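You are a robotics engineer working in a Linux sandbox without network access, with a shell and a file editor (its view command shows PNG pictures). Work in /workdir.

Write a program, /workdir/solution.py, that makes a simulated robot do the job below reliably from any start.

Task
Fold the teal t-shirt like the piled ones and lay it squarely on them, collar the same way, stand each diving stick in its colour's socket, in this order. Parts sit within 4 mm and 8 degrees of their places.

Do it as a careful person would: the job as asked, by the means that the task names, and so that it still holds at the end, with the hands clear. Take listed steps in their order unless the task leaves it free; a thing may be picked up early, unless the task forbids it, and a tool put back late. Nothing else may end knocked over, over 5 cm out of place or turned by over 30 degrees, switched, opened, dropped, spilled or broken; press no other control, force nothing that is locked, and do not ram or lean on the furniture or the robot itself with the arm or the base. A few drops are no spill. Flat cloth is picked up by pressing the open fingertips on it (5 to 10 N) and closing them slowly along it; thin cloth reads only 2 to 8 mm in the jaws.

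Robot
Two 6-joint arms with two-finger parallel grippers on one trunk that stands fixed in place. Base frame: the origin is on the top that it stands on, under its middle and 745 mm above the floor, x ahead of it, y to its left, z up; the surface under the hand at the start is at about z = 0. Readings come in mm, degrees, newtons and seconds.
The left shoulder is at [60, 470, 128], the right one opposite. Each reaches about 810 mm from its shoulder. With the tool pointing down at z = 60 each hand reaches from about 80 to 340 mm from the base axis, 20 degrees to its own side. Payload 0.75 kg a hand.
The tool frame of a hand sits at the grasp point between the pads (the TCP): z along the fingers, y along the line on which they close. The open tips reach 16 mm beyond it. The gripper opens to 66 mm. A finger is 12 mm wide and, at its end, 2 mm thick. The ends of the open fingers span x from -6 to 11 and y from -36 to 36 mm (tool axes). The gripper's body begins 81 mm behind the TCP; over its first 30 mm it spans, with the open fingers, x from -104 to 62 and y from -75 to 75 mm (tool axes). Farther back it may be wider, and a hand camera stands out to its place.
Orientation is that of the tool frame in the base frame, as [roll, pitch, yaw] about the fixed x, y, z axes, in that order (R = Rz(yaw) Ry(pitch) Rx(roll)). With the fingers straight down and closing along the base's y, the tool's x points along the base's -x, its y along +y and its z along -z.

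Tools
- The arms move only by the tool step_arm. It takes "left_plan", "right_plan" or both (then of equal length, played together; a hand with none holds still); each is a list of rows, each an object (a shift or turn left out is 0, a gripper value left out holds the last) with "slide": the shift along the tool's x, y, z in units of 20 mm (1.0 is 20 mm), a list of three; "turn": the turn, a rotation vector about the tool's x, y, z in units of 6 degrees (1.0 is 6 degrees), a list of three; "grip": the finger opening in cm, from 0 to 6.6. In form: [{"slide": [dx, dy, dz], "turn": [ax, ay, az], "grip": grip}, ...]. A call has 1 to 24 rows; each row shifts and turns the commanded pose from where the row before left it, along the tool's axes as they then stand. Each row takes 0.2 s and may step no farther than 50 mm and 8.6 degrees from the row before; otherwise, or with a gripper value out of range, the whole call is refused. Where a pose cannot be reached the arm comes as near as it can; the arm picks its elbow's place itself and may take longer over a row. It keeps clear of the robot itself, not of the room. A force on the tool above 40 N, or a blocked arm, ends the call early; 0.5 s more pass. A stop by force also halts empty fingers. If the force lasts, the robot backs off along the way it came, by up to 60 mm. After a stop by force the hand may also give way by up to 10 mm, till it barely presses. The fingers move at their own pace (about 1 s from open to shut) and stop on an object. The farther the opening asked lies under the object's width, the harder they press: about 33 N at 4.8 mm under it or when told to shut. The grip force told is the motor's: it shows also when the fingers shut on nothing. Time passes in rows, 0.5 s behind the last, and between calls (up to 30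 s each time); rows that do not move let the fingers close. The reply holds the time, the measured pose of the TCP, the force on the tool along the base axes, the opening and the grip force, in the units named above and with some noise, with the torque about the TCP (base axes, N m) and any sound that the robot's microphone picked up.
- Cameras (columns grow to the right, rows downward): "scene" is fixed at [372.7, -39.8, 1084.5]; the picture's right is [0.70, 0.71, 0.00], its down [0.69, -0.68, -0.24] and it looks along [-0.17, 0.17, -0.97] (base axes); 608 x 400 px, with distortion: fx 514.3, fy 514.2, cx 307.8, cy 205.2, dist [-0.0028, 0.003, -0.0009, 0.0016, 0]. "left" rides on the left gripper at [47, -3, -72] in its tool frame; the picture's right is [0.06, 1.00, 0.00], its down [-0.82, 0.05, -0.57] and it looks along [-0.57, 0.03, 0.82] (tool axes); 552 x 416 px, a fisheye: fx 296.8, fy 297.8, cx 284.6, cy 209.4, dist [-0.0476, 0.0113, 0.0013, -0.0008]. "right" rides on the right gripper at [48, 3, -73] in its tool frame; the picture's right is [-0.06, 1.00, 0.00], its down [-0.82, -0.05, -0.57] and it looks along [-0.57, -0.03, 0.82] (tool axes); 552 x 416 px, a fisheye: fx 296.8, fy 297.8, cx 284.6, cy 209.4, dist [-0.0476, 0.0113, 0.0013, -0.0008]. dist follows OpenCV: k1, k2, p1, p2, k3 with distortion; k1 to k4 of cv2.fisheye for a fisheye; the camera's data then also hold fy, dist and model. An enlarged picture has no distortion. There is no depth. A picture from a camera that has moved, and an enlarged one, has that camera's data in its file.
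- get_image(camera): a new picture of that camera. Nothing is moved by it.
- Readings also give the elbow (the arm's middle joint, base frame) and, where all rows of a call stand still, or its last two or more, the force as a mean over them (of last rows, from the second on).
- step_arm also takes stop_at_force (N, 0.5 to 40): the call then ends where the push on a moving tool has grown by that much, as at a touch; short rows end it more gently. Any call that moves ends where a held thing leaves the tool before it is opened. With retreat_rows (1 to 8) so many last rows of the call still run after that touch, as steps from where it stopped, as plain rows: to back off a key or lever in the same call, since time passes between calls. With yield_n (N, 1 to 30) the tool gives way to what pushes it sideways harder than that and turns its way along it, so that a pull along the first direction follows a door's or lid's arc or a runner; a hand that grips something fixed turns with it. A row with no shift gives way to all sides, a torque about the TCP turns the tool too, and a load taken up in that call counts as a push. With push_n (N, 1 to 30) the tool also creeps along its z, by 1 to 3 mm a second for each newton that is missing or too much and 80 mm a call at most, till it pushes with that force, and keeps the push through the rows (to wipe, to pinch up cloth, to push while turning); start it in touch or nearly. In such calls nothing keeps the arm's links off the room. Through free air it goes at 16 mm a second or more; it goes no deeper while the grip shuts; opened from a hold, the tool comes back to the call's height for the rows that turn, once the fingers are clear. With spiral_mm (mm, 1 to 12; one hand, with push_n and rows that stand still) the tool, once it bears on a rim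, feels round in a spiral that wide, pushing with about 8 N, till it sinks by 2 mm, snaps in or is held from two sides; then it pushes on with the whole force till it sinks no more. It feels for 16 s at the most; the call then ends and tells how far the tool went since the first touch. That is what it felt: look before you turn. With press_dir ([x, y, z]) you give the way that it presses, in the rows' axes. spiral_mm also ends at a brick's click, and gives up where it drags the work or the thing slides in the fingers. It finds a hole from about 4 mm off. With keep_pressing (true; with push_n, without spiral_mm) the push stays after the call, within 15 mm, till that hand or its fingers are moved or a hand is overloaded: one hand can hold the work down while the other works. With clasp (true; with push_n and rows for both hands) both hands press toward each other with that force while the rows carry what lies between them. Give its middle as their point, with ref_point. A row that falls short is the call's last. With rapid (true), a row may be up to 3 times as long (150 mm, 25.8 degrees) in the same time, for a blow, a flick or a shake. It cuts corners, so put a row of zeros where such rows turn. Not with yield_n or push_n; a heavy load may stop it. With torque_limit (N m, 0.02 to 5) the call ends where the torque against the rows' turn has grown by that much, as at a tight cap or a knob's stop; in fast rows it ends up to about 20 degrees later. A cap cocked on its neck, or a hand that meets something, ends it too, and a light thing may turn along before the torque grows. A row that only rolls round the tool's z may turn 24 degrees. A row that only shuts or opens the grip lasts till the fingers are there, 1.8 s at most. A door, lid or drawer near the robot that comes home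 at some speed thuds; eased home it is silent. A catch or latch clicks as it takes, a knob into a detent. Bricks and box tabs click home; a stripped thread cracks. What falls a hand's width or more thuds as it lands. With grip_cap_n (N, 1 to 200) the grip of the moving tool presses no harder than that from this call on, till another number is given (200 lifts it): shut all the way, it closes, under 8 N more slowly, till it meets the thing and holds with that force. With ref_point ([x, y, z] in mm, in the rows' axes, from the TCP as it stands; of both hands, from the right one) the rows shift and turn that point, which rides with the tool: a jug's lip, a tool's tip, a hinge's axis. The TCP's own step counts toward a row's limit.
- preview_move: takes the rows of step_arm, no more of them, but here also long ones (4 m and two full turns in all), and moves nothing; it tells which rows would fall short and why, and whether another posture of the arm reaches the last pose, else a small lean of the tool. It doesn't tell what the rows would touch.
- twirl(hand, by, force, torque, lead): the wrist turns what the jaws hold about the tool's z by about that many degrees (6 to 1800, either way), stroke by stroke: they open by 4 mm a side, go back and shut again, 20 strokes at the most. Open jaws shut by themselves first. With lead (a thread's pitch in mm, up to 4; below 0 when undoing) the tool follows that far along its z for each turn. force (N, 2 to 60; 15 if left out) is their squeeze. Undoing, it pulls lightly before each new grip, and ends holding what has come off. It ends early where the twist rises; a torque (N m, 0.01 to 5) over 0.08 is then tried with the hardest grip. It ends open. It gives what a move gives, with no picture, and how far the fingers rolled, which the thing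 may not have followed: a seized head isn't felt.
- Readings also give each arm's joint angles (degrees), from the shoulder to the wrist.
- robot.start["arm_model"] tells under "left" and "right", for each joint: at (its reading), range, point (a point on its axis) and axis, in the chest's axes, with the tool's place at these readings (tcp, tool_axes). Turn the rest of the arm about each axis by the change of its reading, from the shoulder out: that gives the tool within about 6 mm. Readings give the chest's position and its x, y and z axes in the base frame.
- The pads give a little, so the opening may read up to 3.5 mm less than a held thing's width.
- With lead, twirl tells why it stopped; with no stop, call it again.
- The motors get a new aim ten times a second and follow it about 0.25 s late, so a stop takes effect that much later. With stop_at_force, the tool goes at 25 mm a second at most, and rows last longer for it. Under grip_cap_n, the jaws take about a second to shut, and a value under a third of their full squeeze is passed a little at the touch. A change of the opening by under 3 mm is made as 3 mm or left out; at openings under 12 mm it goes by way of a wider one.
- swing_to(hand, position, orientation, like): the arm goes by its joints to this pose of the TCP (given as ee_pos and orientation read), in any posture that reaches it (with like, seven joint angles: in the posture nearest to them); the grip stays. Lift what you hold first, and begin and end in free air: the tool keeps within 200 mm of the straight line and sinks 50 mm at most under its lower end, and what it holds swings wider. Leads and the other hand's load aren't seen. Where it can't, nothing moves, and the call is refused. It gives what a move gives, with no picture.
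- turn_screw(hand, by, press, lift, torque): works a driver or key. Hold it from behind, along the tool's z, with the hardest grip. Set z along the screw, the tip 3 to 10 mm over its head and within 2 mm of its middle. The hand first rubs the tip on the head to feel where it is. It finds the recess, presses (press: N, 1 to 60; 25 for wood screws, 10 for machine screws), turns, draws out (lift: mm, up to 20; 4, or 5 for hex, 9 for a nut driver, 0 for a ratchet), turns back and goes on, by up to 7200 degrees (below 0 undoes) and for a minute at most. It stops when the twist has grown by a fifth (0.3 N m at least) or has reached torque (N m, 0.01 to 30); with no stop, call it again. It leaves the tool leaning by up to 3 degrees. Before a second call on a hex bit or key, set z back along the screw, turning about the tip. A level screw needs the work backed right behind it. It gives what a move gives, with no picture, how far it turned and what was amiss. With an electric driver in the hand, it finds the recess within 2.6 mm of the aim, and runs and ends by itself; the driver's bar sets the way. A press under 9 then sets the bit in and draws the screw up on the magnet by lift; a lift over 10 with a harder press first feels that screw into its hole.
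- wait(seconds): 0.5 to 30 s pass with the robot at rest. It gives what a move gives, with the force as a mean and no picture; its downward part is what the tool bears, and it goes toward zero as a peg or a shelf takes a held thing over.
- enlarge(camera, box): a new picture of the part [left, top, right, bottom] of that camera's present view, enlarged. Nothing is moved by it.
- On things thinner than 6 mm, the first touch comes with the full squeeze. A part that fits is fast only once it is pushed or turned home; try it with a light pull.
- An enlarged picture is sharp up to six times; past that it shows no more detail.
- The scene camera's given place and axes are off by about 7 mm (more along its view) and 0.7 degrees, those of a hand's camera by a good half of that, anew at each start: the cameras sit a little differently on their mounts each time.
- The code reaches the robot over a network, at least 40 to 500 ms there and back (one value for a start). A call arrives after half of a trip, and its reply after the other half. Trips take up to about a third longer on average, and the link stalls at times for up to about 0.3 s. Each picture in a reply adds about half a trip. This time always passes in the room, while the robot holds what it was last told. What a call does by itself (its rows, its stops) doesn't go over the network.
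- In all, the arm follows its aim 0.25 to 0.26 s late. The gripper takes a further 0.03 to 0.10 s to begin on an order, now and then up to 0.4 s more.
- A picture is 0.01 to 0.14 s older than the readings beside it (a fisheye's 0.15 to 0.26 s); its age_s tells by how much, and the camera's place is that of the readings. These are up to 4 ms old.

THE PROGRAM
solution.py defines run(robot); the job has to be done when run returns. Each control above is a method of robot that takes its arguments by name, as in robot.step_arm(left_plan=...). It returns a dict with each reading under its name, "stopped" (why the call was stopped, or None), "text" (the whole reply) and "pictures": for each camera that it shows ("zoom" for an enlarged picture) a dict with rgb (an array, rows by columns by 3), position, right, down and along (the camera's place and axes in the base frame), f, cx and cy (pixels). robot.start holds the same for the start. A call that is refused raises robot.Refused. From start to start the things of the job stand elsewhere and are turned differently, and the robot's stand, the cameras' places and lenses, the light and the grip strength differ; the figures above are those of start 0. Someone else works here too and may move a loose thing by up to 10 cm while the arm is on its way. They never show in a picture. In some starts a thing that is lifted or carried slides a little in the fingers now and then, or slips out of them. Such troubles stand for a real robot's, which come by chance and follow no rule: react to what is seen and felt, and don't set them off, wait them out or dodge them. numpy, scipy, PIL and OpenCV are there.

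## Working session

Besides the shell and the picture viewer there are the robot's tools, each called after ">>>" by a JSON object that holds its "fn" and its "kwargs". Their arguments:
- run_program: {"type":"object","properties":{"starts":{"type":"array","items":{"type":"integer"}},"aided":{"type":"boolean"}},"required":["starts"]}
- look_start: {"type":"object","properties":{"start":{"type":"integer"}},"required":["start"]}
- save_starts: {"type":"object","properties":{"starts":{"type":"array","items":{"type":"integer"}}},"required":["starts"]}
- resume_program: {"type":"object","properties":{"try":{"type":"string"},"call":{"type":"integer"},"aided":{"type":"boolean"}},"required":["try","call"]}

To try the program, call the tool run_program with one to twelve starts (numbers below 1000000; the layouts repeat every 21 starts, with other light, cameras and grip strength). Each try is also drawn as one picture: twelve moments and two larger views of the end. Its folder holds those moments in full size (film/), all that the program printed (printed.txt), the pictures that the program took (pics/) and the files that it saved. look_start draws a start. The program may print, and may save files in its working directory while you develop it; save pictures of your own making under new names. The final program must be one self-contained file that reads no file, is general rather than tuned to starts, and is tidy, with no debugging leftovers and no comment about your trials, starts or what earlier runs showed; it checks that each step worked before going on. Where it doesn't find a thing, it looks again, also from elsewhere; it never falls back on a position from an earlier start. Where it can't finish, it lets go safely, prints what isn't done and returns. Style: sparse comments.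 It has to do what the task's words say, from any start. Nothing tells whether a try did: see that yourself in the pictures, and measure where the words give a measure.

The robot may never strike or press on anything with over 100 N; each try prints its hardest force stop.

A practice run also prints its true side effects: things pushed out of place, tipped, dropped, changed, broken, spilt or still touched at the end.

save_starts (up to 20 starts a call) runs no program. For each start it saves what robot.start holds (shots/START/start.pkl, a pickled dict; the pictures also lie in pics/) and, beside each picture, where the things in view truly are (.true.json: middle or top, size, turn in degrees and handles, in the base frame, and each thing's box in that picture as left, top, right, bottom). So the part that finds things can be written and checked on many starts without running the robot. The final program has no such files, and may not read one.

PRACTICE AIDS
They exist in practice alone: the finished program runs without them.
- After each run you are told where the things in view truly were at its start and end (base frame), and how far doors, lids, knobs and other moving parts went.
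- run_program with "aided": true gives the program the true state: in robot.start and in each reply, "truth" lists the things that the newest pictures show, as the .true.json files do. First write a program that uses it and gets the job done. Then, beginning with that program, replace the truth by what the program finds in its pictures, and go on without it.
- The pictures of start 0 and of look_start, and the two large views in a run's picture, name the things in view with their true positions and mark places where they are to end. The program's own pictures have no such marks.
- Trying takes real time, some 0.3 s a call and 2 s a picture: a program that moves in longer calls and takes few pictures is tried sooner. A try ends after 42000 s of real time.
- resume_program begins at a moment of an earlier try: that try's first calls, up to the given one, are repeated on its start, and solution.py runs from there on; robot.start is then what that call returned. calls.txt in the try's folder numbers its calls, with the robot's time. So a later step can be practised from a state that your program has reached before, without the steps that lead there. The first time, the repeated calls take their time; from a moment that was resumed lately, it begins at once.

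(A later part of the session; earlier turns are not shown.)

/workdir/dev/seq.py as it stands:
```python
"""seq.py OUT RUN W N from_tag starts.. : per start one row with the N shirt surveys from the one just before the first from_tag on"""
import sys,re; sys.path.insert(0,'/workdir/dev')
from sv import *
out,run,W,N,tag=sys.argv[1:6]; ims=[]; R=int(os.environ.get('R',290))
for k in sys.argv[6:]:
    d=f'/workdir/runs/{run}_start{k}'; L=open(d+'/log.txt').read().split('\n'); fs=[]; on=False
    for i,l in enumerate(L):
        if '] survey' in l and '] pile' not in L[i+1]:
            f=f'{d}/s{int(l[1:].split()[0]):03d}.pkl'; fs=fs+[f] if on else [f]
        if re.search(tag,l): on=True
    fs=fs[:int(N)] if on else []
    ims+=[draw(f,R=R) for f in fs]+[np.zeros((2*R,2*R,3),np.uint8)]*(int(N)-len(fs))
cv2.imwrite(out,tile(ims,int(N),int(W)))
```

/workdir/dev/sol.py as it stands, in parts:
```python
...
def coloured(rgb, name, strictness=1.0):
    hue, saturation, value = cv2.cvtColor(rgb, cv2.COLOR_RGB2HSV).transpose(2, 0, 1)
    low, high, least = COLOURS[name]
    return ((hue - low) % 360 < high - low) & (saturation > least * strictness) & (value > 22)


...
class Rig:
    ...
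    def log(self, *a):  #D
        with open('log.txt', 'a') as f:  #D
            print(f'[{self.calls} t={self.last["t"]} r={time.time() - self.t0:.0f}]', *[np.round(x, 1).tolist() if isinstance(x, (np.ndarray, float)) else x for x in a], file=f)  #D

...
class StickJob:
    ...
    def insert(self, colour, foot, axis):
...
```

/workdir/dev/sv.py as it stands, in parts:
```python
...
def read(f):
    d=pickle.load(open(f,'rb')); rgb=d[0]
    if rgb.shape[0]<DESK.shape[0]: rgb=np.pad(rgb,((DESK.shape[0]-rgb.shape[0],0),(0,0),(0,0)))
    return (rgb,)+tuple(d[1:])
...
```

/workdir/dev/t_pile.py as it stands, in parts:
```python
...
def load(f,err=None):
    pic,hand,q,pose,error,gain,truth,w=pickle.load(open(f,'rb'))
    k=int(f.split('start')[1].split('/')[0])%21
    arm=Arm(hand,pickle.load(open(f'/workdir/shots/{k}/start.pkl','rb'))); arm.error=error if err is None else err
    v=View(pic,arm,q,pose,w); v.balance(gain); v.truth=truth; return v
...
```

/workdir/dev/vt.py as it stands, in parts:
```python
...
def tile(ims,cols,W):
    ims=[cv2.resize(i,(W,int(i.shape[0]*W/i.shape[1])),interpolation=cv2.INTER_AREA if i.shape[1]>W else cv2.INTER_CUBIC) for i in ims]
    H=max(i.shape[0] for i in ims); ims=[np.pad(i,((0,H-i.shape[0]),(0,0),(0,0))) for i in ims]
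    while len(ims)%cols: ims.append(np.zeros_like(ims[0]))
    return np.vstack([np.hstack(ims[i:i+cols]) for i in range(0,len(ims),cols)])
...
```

View /tmp/a.png

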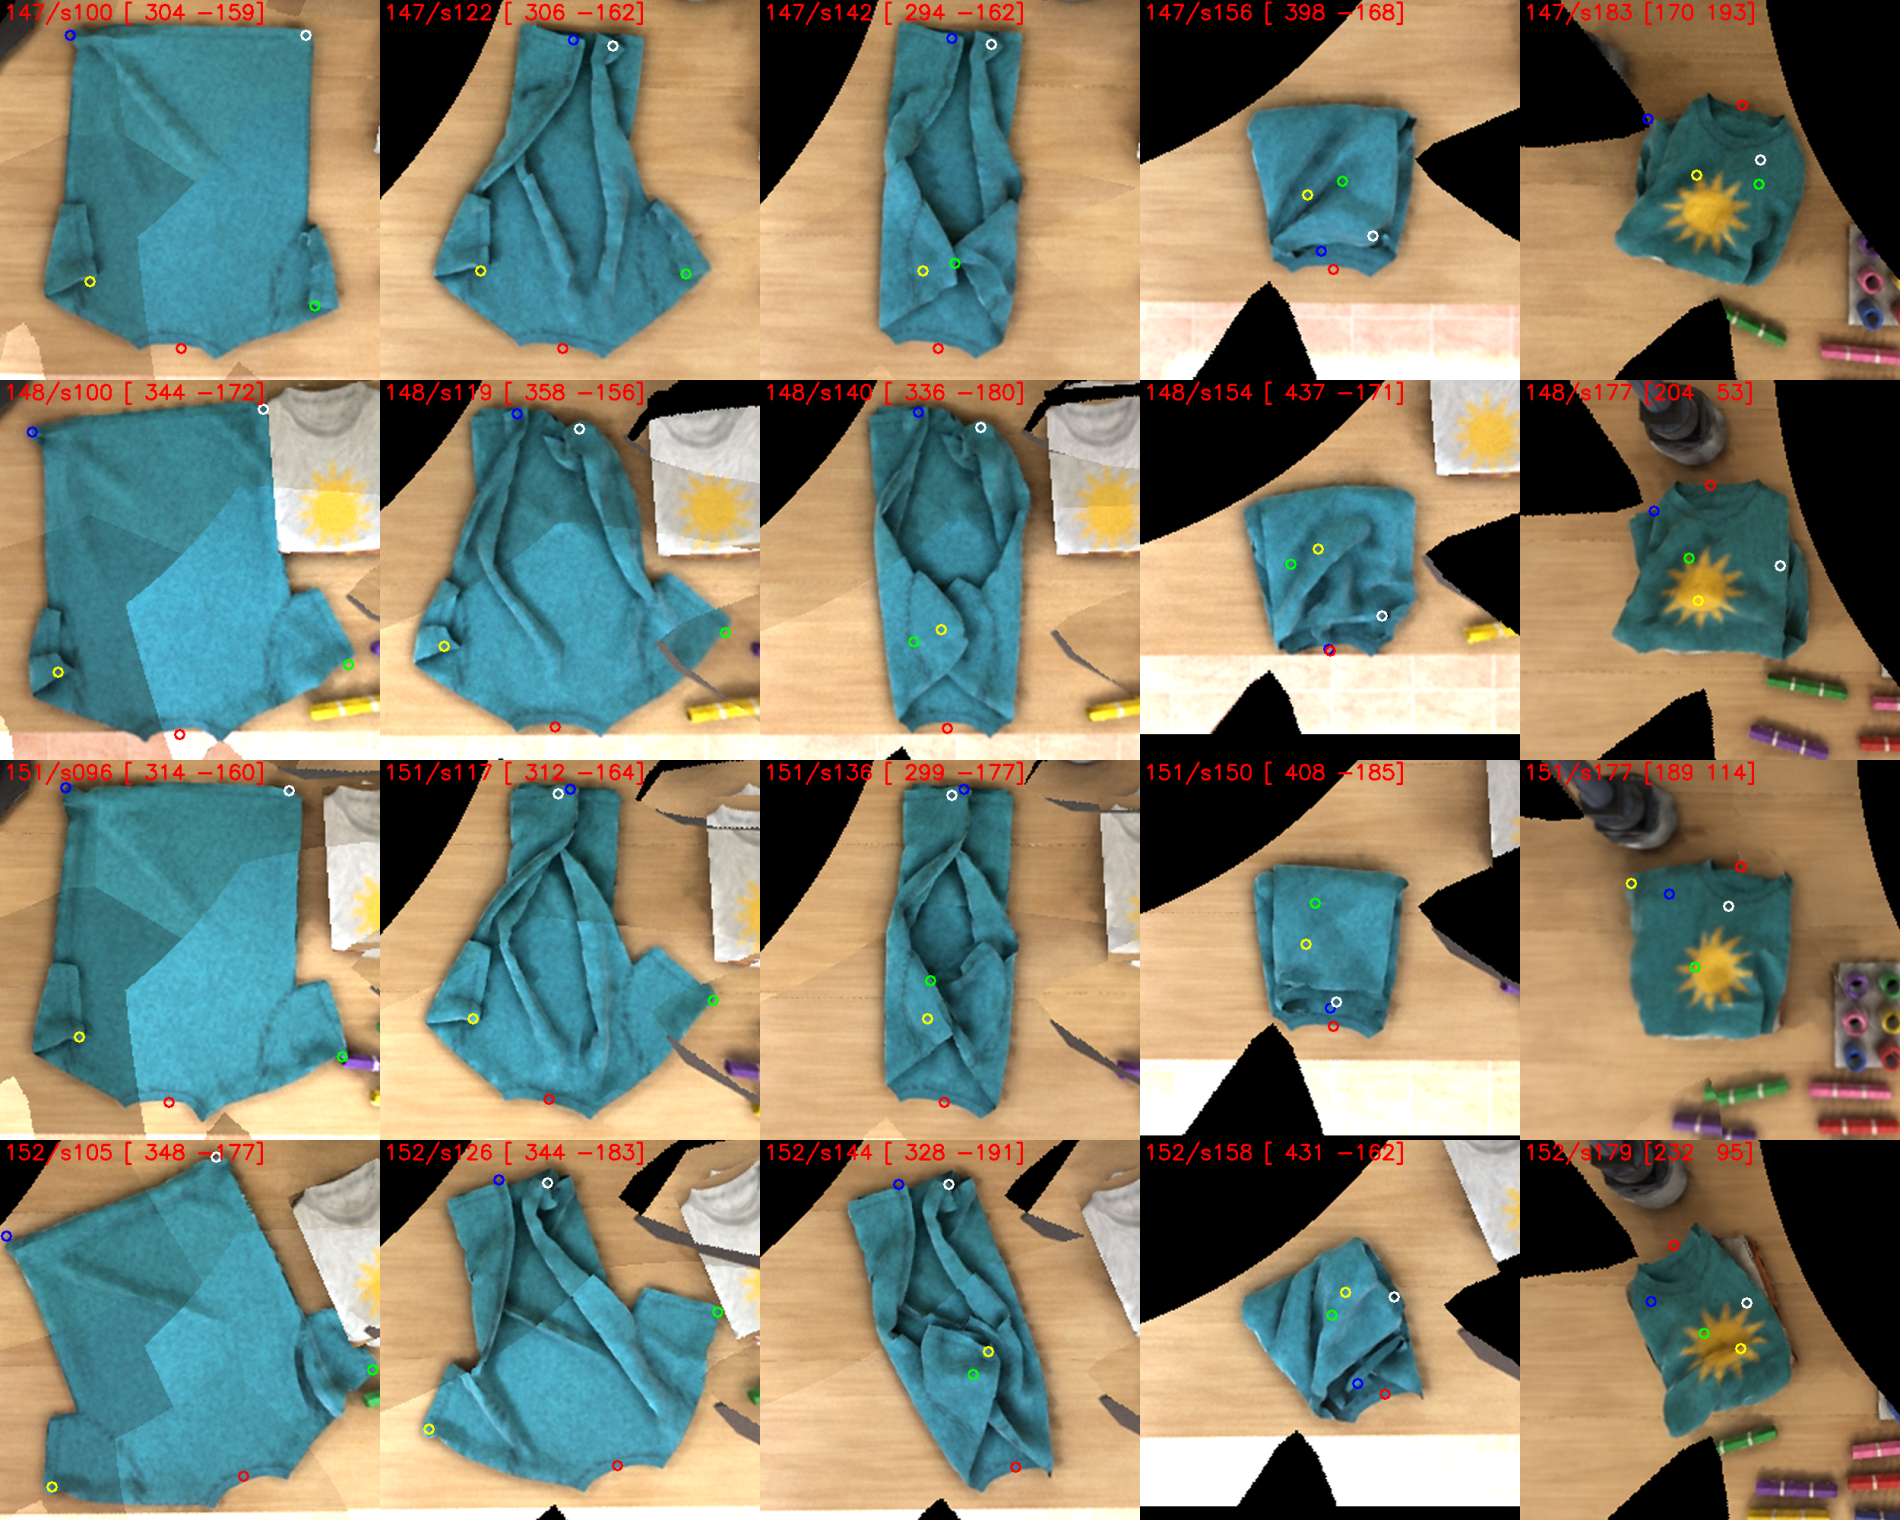

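View /tmp/b.png

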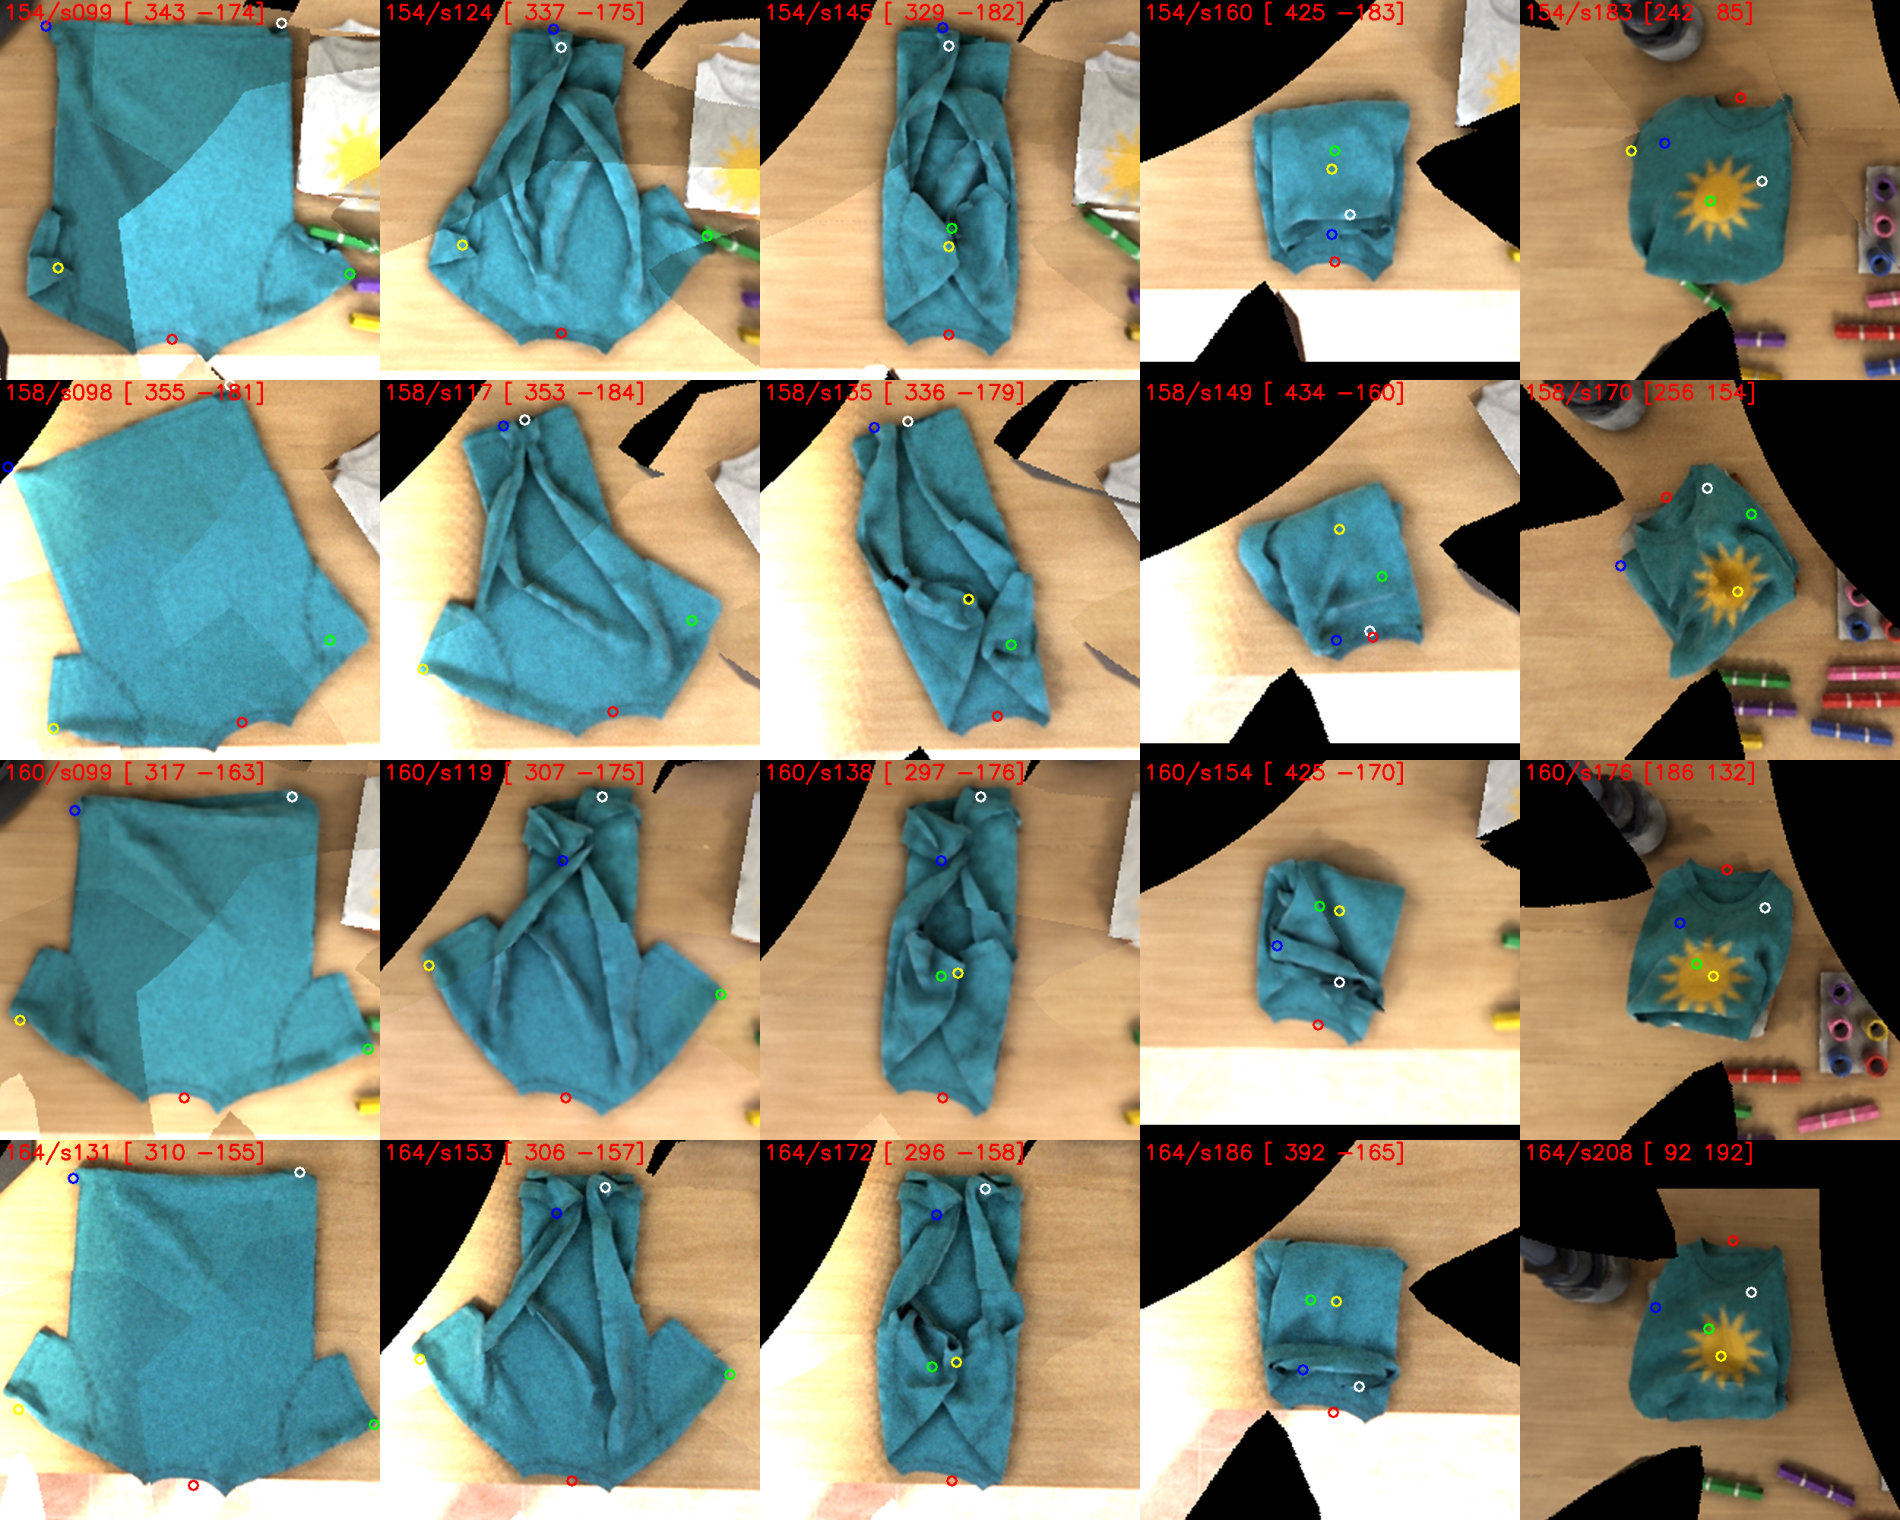

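```bash
cd /workdir/dev; for k in 147 148 151 152 154 158 160 164; do echo "== $k"; sed -n '/TRANSFER/,/RESULT/p' /workdir/runs/021_start$k/log.txt | grep -E "want|\] shut|goal|carried" | cut -d']' -f2- | tr -d ' ' | cut -c1-140; grep -A1 RESULT /workdir/runs/021_start$k/log.txt | grep -o "'top_z': [0-9.]*" | head -1; done; cat vt.py | head -20; ls /workdir/runs/021_start151/film | head -20
```

```text
== 147
wantleft[318.0,-112.0,7.2]at[317.7,-115.4,10.4]
shutl:[322,-117,6]F[0,1,9]w8.7g33.2
wantright[316.0,-222.0,5.1]at[324.6,-219.9,8.5]
shutr:[321,-219,5]F[3,1,11]w3.4g32.9
wantright[316.0,-222.0,5.1]at[321.6,-217.9,16.9]
shutr:[322,-221,6]F[4,2,9]w5.3g16.0
carriedl:[46,268,212]F[4,-9,5]w8.0g32.6r:[29,161,198]F[1,5,5]w4.6g33.2
goal[46.0,268.6,208.0][24.3,162.3,202.5]off[-0.0,-0.4,3.4][4.0,-0.9,-3.8]
carriedl:[258,223,65]F[-8,3,0]w8.0g31.8r:[225,127,64]F[-14,-22,0]w4.2g33.1
goal[261.7,224.7,66.0][234.6,119.4,66.0]off[-2.6,-1.8,-1.9][-6.7,2.0,-11.1]
'top_z': 82.0
== 148
wantleft[340.0,-115.0,8.5]at[338.5,-119.0,13.4]
shutl:[344,-119,9]F[-10,13,9]w6.2g21.5
wantright[361.6,-239.6,5.1]at[365.3,-235.4,11.3]
shutr:[365,-238,7]F[2,1,11]w4.9g21.7
wantright[361.6,-239.6,5.1]at[366.8,-235.7,17.2]
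shutr:[367,-238,7]F[4,2,11]w5.9g22.1
carriedl:[59,88,200]F[1,-7,5]w5.3g33.3r:[71,-33,191]F[2,6,4]w4.8g32.7
goal[60.4,88.3,203.3][69.6,-32.1,192.6]off[-1.1,-0.3,-3.1][1.1,-0.9,-1.9]
carriedl:[273,106,64]F[-8,6,0]w5.3g33.5r:[271,-16,63]F[-12,-14,-1]w4.7g33.1
goal[275.9,104.7,66.0][274.4,-16.5,66.0]off[-3.2,0.9,-2.2][-3.6,0.4,-2.7]
'top_z': 90.0
== 151
wantleft[332.4,-130.2,7.0]at[330.1,-132.4,11.1]
shutl:[338,-134,10]F[-4,8,7]w9.6g32.1
wantright[326.0,-237.0,5.1]at[332.2,-234.2,11.2]
shutr:[330,-234,10]F[5,2,10]w5.6g24.5
carriedl:[64,164,194]F[0,-10,2]w9.2g30.9r:[65,49,176]F[6,20,1]w5.3g24.1
goal[64.7,162.8,193.1][69.1,50.4,190.9]off[-1.1,0.9,0.8][-1.0,0.3,-1.5]
carriedl:[269,169,66]F[-8,3,2]w8.9g30.0r:[274,59,78]F[-14,-17,-2]w5.3g23.0
goal[272.5,170.9,66.0][274.6,58.5,66.0]off[-4.3,-1.8,0.1][-1.1,0.2,0.8]
'top_z': 83.0
== 152
wantleft[338.9,-150.0,6.2]at[339.9,-153.8,10.3]
shutl:[347,-154,9]F[6,-14,9]w10.2g30.2
wantright[396.2,-263.0,3.6]at[400.8,-261.5,9.4]
shutr:[402,-260,5]F[7,2,11]w8.0g24.5
carriedl:[63,89,200]F[1,-2,4]w9.6g30.4r:[113,-30,187]F[4,14,2]w7.6g22.8
goal[65.4,87.6,195.7][116.6,-28.9,196.6]off[-2.0,1.9,3.9][-1.7,-0.0,0.1]
carriedl:[253,169,65]F[-8,4,1]w9.2g29.4r:[308,56,72]F[-15,-21,-3]w7.6g23.3
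goal[255.9,171.4,66.0][308.0,55.2,66.0]off[-2.3,-2.3,-0.6][-0.6,1.8,5.0]
'top_z': 97.0
== 154
wantleft[336.0,-132.0,6.2]at[337.0,-131.1,10.0]
shutl:[345,-134,9]F[-5,15,7]w7.6g17.2
wantright[346.3,-240.3,5.1]at[350.5,-239.1,8.6]
shutr:[351,-238,7]F[6,2,9]w6.3g17.0
carriedl:[114,150,212]F[2,-7,4]w6.6g14.6r:[106,41,205]F[4,16,3]w5.3g28.0
goal[115.9,149.5,214.9][106.7,41.0,217.4]off[-2.3,0.3,-3.4][0.2,-0.3,-1.5]
carriedl:[331,130,67]F[-11,5,0]w6.6g15.2r:[326,25,75]F[-10,-11,-1]w5.3g28.1
goal[335.8,131.0,66.0][329.2,22.2,66.0]off[-4.8,-1.2,1.0][-2.0,1.4,2.2]
'top_z': 86.0
== 158
wantleft[342.4,-138.0,7.0]at[345.8,-139.8,11.5]
shutl:[349,-142,7]F[1,-1,9]w8.4g25.3
wantright[382.0,-244.0,5.1]at[386.2,-240.0,8.2]
shutr:[386,-241,5]F[7,3,12]w8.0g20.8
carriedl:[94,113,202]F[0,0,6]w8.0g23.8r:[156,17,182]F[6,18,4]w7.2g18.4
goal[96.7,112.7,198.4][157.0,19.3,197.1]off[-2.4,0.4,3.9][-0.9,-1.2,-2.3]
carriedl:[274,226,64]F[-3,1,3]w8.0g24.0r:[329,141,80]F[-12,-17,-1]w7.2g18.2
goal[275.8,228.4,66.0][335.0,134.2,66.0]off[-1.4,-2.3,-1.9][-1.0,2.7,-2.6]
'top_z': 92.0
== 160
wantleft[350.7,-100.7,7.2]at[353.3,-104.3,15.5]
shutl:[357,-103,9]F[7,-9,10]w8.7g26.5
wantright[323.3,-202.7,5.1]at[327.2,-200.0,10.2]
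shutr:[325,-201,5]F[0,-1,9]w8.1g16.0
carriedl:[61,208,206]F[3,-7,5]w7.4g23.0r:[42,98,197]F[1,3,4]w7.4g13.5
goal[63.2,208.0,202.2][43.9,102.3,200.0]off[-2.6,0.3,3.3][-2.3,-4.3,-3.1]
carriedl:[271,169,64]F[-10,5,1]w7.4g23.2r:[250,65,62]F[-11,-12,1]w7.1g12.7
goal[276.4,169.0,66.0][254.8,63.8,66.0]off[-5.1,-0.4,-2.1][-2.2,-0.2,-3.2]
'top_z': 99.0
== 164
wantleft[308.0,-113.0,7.2]at[312.0,-115.2,12.5]
shutl:[316,-118,12]F[6,-7,10]w10.9g25.2
wantright[302.3,-222.7,7.0]at[306.7,-220.7,12.6]
shutr:[307,-221,11]F[-1,-1,8]w8.4g26.7
carriedl:[-51,231,216]F[1,-4,4]w10.1g22.4r:[-44,122,202]F[0,4,2]w6.3g21.0
goal[-49.7,231.2,211.1][-39.7,122.1,210.4]off[-1.3,0.2,4.4][-2.9,-0.3,-8.1]
carriedl:[163,254,65]F[-6,2,0]w9.9g22.2r:[179,142,72]F[-8,-18,0]w5.2g18.5
goal[169.6,251.4,66.0][179.0,142.2,66.0]off[0.0,-1.3,0.1][-0.3,0.6,6.2]
'top_z': 88.0
"""vt.py OUT COLS W files.pkl : tile raw views"""
import sys,pickle,cv2,numpy as np,os
def tile(ims,cols,W):
    ims=[cv2.resize(i,(W,int(i.shape[0]*W/i.shape[1])),interpolation=cv2.INTER_AREA if i.shape[1]>W else cv2.INTER_CUBIC) for i in ims]
    H=max(i.shape[0] for i in ims); ims=[np.pad(i,((0,H-i.shape[0]),(0,0),(0,0))) for i in ims]
    while len(ims)%cols: ims.append(np.zeros_like(ims[0]))
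    return np.vstack([np.hstack(ims[i:i+cols]) for i in range(0,len(ims),cols)])
if __name__=='__main__':
    ims=[]
    for f in sys.argv[4:]:
        im=pickle.load(open(f,'rb'))[0]['rgb'][...,::-1].copy(); cv2.putText(im,'/'.join(f.split('/')[-2:])[:-4],(3,14),0,.55,(0,0,255),1); ims.append(im)
    cv2.imwrite(sys.argv[1],tile(ims,int(sys.argv[2]),int(sys.argv[3])))
00_0s.png
01_18s.png
02_43s.png
03_71s.png
04_89s.png
05_108s.png
06_139s.png
07_165s.png
08_198s.png
09_233s.png
10_288s.png
11_332s.png
```

```bash
cd /workdir/dev; cat > obl.py <<'EOF'
"""obl.py OUT RUN W cols starts.. : cropped oblique views of the result"""
import sys,pickle; sys.path.insert(0,'/workdir/dev')
from sol import *
from vt import tile
out,run,W,cols=sys.argv[1:5]; ims=[]
for k in sys.argv[5:]:
    d=f'/workdir/runs/{run}_start{k}'
    for l in [l for l in open(d+'/log.txt') if '] oblique' in l][-2:]:
        im=pickle.load(open(f'{d}/v{int(l[1:].split()[0]):03d}.pkl','rb'))[0]['rgb']
        m=cv2.morphologyEx(coloured(im.astype(np.float32),'teal').astype(np.uint8),cv2.MORPH_OPEN,np.ones((5,5))); y,x=np.nonzero(m)
        cy,cx=(int(np.median(y)),int(np.median(x))) if len(y) else (200,270)
        im=np.pad(im,((120,120),(190,190),(0,0)))[cy+10:cy+250,cx:cx+380,::-1]; im=np.clip(im*(150/np.percentile(im.max(2),70)),0,255).astype(np.uint8).copy()
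        cv2.putText(im,k,(3,18),0,.7,(0,0,255),2); ims.append(im)
cv2.imwrite(out,tile(ims,int(cols),int(W)))
EOF
python obl.py /tmp/a.png 021 480 4 147 148 151 152 154 158 160 164 149 156 157 159; grep -A1 RESULT /workdir/runs/021_start152/log.txt | tail -1 | cut -c1-1100
```

```text
[180 t=341.9 r=7773]    TRUE {'name': 'teal t-shirt', 'centre': [246.0, 108.0, 60.0], 'corners': [[81.0, 81.0, 44.0], [136.0, -1.0, 47.0], [350.0, 53.0, 74.0], [288.0, 204.0, 67.0]], 'top_z': 97.0, 'own_corners': [[190.0, 22.0, 47.0], [191.0, 148.0, 47.0], [232.0, 91.0, 56.0], [252.0, 139.0, 56.0]], 'lies_open': 0.25, 'neck': [116.0, 52.0, 43.0]} {'name': 'folded white t-shirt', 'centre': [214.0, 91.0, 31.0], 'size': [189.0, 229.0, 21.0], 'yaw': 113.0, 'tilt': 0, 'foot_top_z': [21.0, 42.0]}
```

View /tmp/a.png

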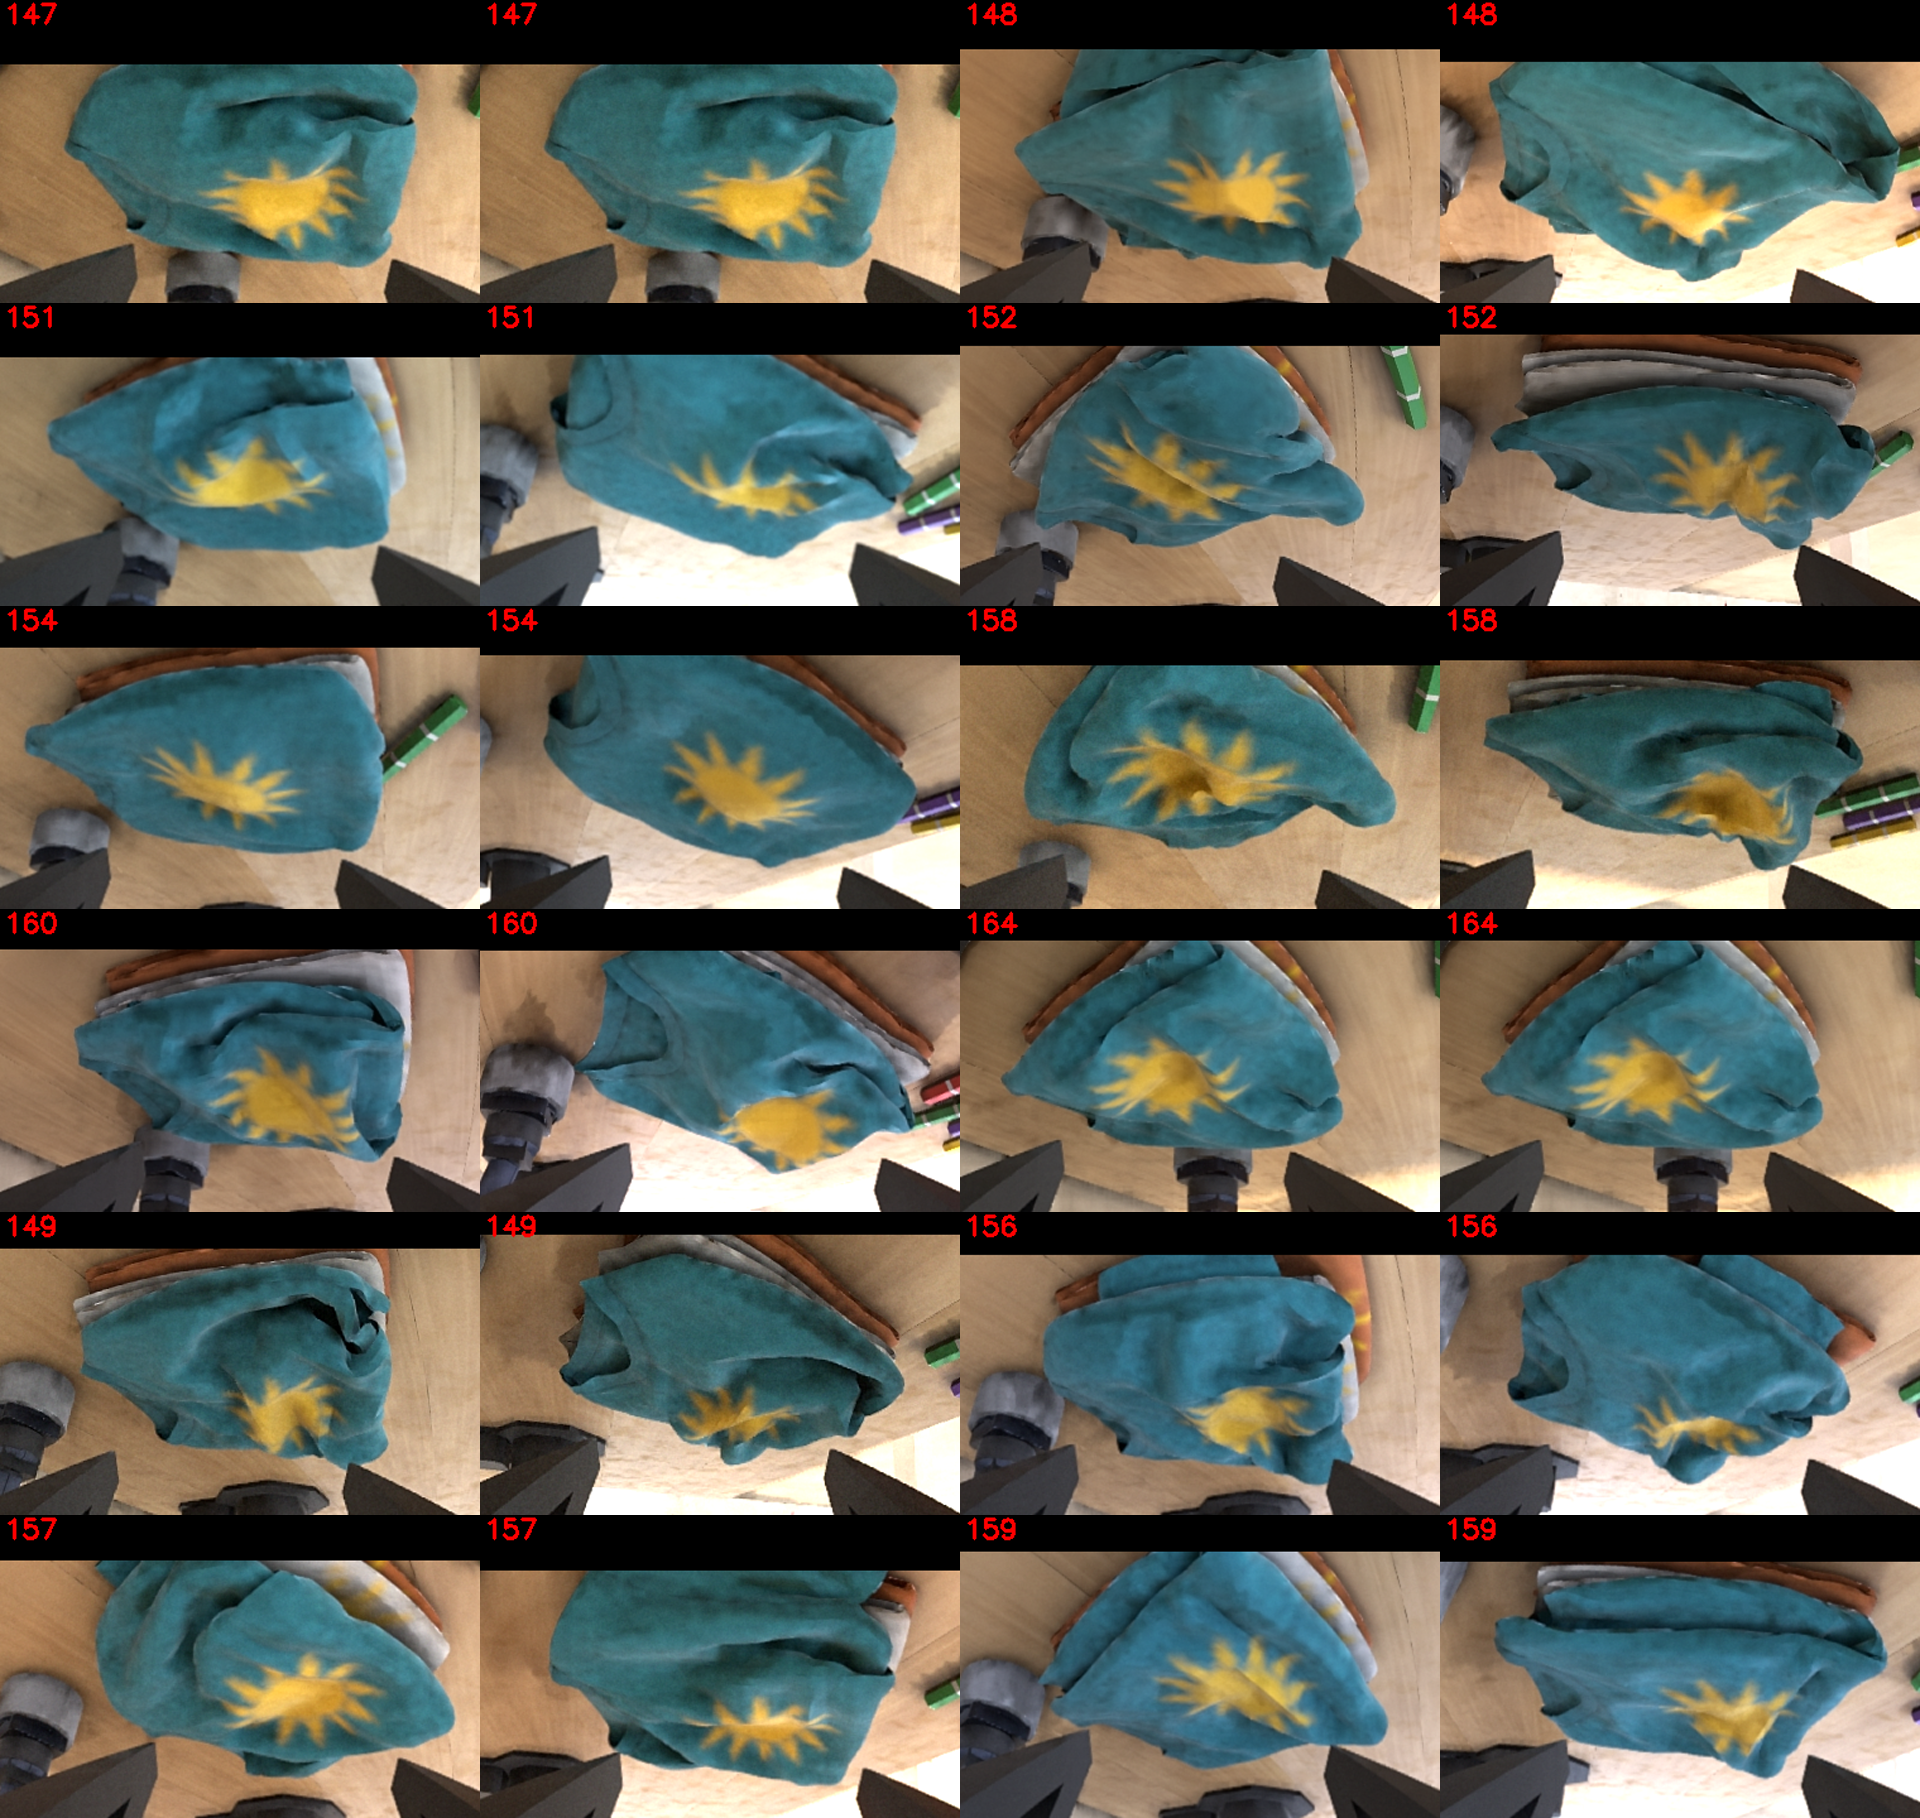

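```bash
cd /workdir/dev; cat > stage.py <<'EOF'
"""stage.py RUN : top_z and mean z of the shirt at each look from the flat state on"""
import sys,glob,re,pickle
for d in sorted(glob.glob(f'/workdir/runs/{sys.argv[1]}_start*')):
    L=open(d+'/log.txt').read().split('\n'); out=[]; on=False; tag='flat'
    for i,l in enumerate(L):
        m=re.search(r'\] (FOLD|HALF|TRANSFER|NEARER|HEM)',l)
        if m: tag=m.group(1)[:4]
        if '] survey' in l and '] pile' not in L[i+1]:
            t=pickle.load(open(f'{d}/s{int(l[1:].split()[0]):03d}.pkl','rb'))[2]
            if tag=='HEM': out=[]
            if t: out.append(f"{tag}:{t['top_z']:.0f}/{t['centre'][2]:.0f}")
    print(d[-3:],' '.join(out[-7:]))
EOF
python stage.py 021; python stage.py 018; python stage.py 016 | head -12;  python stage.py 015
```

```text
147 HEM:25/4 FOLD:32/7 FOLD:46/11 HALF:44/15 TRAN:82/54
148 HEM:26/4 FOLD:34/6 FOLD:39/9 HALF:47/13 TRAN:90/53
149 FOLD:31/7 FOLD:36/10 NEAR:38/10 NEAR:39/9 HALF:46/14 NEAR:45/14 TRAN:92/56
151 HEM:24/4 FOLD:33/7 FOLD:37/11 HALF:46/15 TRAN:83/52
152 HEM:28/4 FOLD:34/7 FOLD:34/10 HALF:70/18 TRAN:97/60
154 HEM:26/4 FOLD:38/9 FOLD:40/11 HALF:48/15 TRAN:86/51
156 HEM:23/4 FOLD:35/7 FOLD:38/10 NEAR:38/10 HALF:55/16 NEAR:50/15 TRAN:91/55
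157 HEM:20/4 FOLD:38/7 FOLD:37/10 NEAR:35/10 HALF:45/15 NEAR:44/15 TRAN:86/50
158 HEM:20/3 FOLD:34/7 FOLD:39/11 HALF:46/16 TRAN:92/57
159 HEM:39/6 FOLD:32/7 FOLD:33/9 NEAR:47/9 HALF:43/13 TRAN:82/53
160 HEM:26/4 FOLD:43/8 FOLD:66/13 HALF:57/18 TRAN:99/59
164 HEM:24/4 FOLD:41/8 FOLD:47/11 HALF:48/16 TRAN:88/58
126 HEM:24/4 FOLD:27/7 FOLD:41/10 HALF:48/15 TRAN:96/59 TRAN:87/58
127 HEM:30/5 FOLD:36/7 FOLD:43/9 HALF:43/14 TRAN:82/58
128 HALF:60/17 HALF:60/17 NEAR:58/16 NEAR:58/16 TRAN:58/16 TRAN:58/16 TRAN:58/16
129 HEM:40/5 FOLD:43/9 FOLD:44/10 HALF:48/15 TRAN:83/51
131 HEM:26/4 FOLD:34/7 FOLD:44/10 HALF:49/16 TRAN:101/61
132 HEM:29/4 FOLD:38/7 FOLD:38/10 HALF:71/18 TRAN:99/57
134 HEM:24/4 FOLD:41/8 FOLD:41/9 HALF:45/14 TRAN:81/54
135 HEM:35/4 FOLD:31/7 FOLD:34/9 HALF:65/15 NEAR:56/13 TRAN:97/60
136 HEM:28/5 FOLD:36/8 FOLD:40/11 HALF:57/19 NEAR:51/17 TRAN:105/60 TRAN:88/57
138 flat:39/13 flat:60/21 flat:63/20 flat:59/20 flat:60/20 flat:34/12 flat:59/24
142 HEM:31/5 FOLD:46/10 FOLD:46/12 FOLD:46/12 FOLD:46/12 FOLD:46/12 FOLD:46/12
144 HEM:41/4 FOLD:31/7 FOLD:38/9 HALF:45/14 TRAN:87/58 TRAN:79/53
105 HEM:27/3 FOLD:32/7 FOLD:38/10 HALF:42/15 TRAN:82/38
108 HEM:33/10
109 HEM:33/5 FOLD:41/8 FOLD:45/12 HALF:49/17 NEAR:51/16 TRAN:64/21 TRAN:87/51
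110 HEM:32/4 FOLD:37/8 FOLD:36/11 FOLD:35/11 HALF:50/17 TRAN:50/17 TRAN:94/61
112 HEM:25/4 FOLD:31/7 FOLD:41/9 FOLD:39/11 HALF:52/18 TRAN:78/37
115 HEM:56/7 FOLD:54/8 FOLD:32/7 FOLD:33/7 NEAR:29/7 HALF:47/12 TRAN:87/31
116 HEM:50/9
117 flat:78/35 flat:77/34 flat:77/35 flat:77/35 flat:76/35 flat:49/17 flat:69/35
118 HEM:27/4 FOLD:35/8 FOLD:40/10 HALF:47/15 TRAN:90/58
119 HEM:43/5 FOLD:42/10 FOLD:42/11 HALF:44/16 TRAN:81/43
122 HEM:27/4 FOLD:36/9 FOLD:36/9 FOLD:37/9 HALF:45/16 HALF:45/16
125 HEM:22/3 FOLD:33/7 FOLD:38/10 HALF:44/16 TRAN:131/69
101 HEM:55/14
104 HEM:25/4 FOLD:38/8 FOLD:40/9 HALF:49/14 TRAN:89/56
t84 HEM:29/4 FOLD:39/7 FOLD:43/9 HALF:50/14 TRAN:82/52
t87 HEM:39/5 FOLD:42/8 FOLD:43/9 HALF:55/15 TRAN:98/49
t88 HEM:28/4 FOLD:38/6 FOLD:41/8 FOLD:40/8 HALF:50/13 TRAN:88/45
t89 HEM:42/4 FOLD:40/7 FOLD:40/8 FOLD:37/8 HALF:44/13 TRAN:82/49
t91 HEM:25/5 FOLD:35/6 FOLD:31/8 HALF:44/14 TRAN:83/55
t94 HEM:31/5 FOLD:45/8 FOLD:42/8 FOLD:42/8 HALF:53/13 TRAN:79/49
t95 HEM:30/4 FOLD:36/7 FOLD:35/8 FOLD:34/8 HALF:43/13 TRAN:81/56
t96 FOLD:32/7 FOLD:32/7 FOLD:32/7 FOLD:32/7 FOLD:32/7 FOLD:32/7 FOLD:32/7
t97 HEM:25/5 FOLD:35/7 FOLD:46/9 HALF:49/14 TRAN:86/58
t98 HEM:26/4 FOLD:41/6 FOLD:50/9 HALF:46/13 TRAN:81/53
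```

```bash
cd /workdir/dev; for k in 105 109 110 112 118 119 122 125; do echo $k $(head -3 /workdir/runs/016_start$k/log.txt | grep -o "{.*}" | tr -d "' ") $(grep FOLD /workdir/runs/016_start$k/log.txt | sed 's/.*FOLD//' | awk '{printf "[%s s%d w%d ->%d] ",$1,$3,$4,$NF}'); done; R=250 python seq.py /tmp/a.png 016 316 3 '  body' 105 109 110 112; R=250 python seq.py /tmp/b.png 016 316 3 '  body' 118 119 122 125; python -c "
import cv2,numpy as np; cv2.imwrite('/tmp/a.png',np.hstack([cv2.imread('/tmp/a.png'),cv2.imread('/tmp/b.png')]))"
```

```text
105 {trail:40,comb:35,low:8,first:(40,100),line:(70,72),ahead:(0,25),half:-1,over:42} {left:47,right:44} [1 s40 w142 ->61] [-1 s85 w-147 ->60] [1 s269 w189 ->93] [-1 s264 w-183 ->87]
109 {trail:40,comb:0,low:8,first:(70,70),line:(70,70),ahead:(25,25),half:-1,over:42} {left:60,right:20} [1 s81 w148 ->65] [-1 s101 w-139 ->55] [1 s274 w179 ->83] [-1 s307 w-149 ->53]
110 {trail:40,comb:35,low:8,first:(70,70),line:(70,70),ahead:(0,0),half:1,over:42} {left:43,right:61} [1 s86 w150 ->64] [-1 s108 w-141 ->60] [1 s276 w179 ->83] [-1 s274 w-147 ->51] [1 s80 w103 ->8]
112 {trail:40,comb:35,low:8,first:(0,70),line:(62,72),ahead:(25,25),half:1,over:34} {left:62,right:16} [1 s4 w133 ->64] [-1 s50 w-150 ->60] [1 s291 w171 ->75] [-1 s280 w-216 ->120] [1 s156 w134 ->38]
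118 {trail:40,comb:35,low:8,first:(70,70),line:(74,74),ahead:(0,0),half:-1,over:34} {left:52,right:56} [1 s82 w142 ->59] [-1 s77 w-149 ->59] [1 s303 w172 ->76] [-1 s275 w-174 ->78]
119 {trail:40,comb:35,low:8,first:(70,70),line:(74,74),ahead:(25,25),half:1,over:34} {left:50,right:56} [1 s66 w140 ->54] [-1 s69 w-143 ->55] [1 s311 w180 ->84] [-1 s305 w-176 ->80]
122 {trail:40,comb:35,low:8,first:(130,0),line:(74,62),ahead:(0,40),half:1,over:42} {left:55,right:37} [1 s140 w144 ->61] [-1 s16 w-145 ->66] [1 s292 w138 ->42] [-1 s277 w-195 ->99] [1 s298 w126 ->30]
125 {trail:40,comb:35,low:8,first:(0,130),line:(62,74),ahead:(40,0),half:-1,over:42} {left:59,right:45} [1 s26 w137 ->69] [-1 s119 w-154 ->60] [1 s274 w179 ->83] [-1 s275 w-167 ->71]
```

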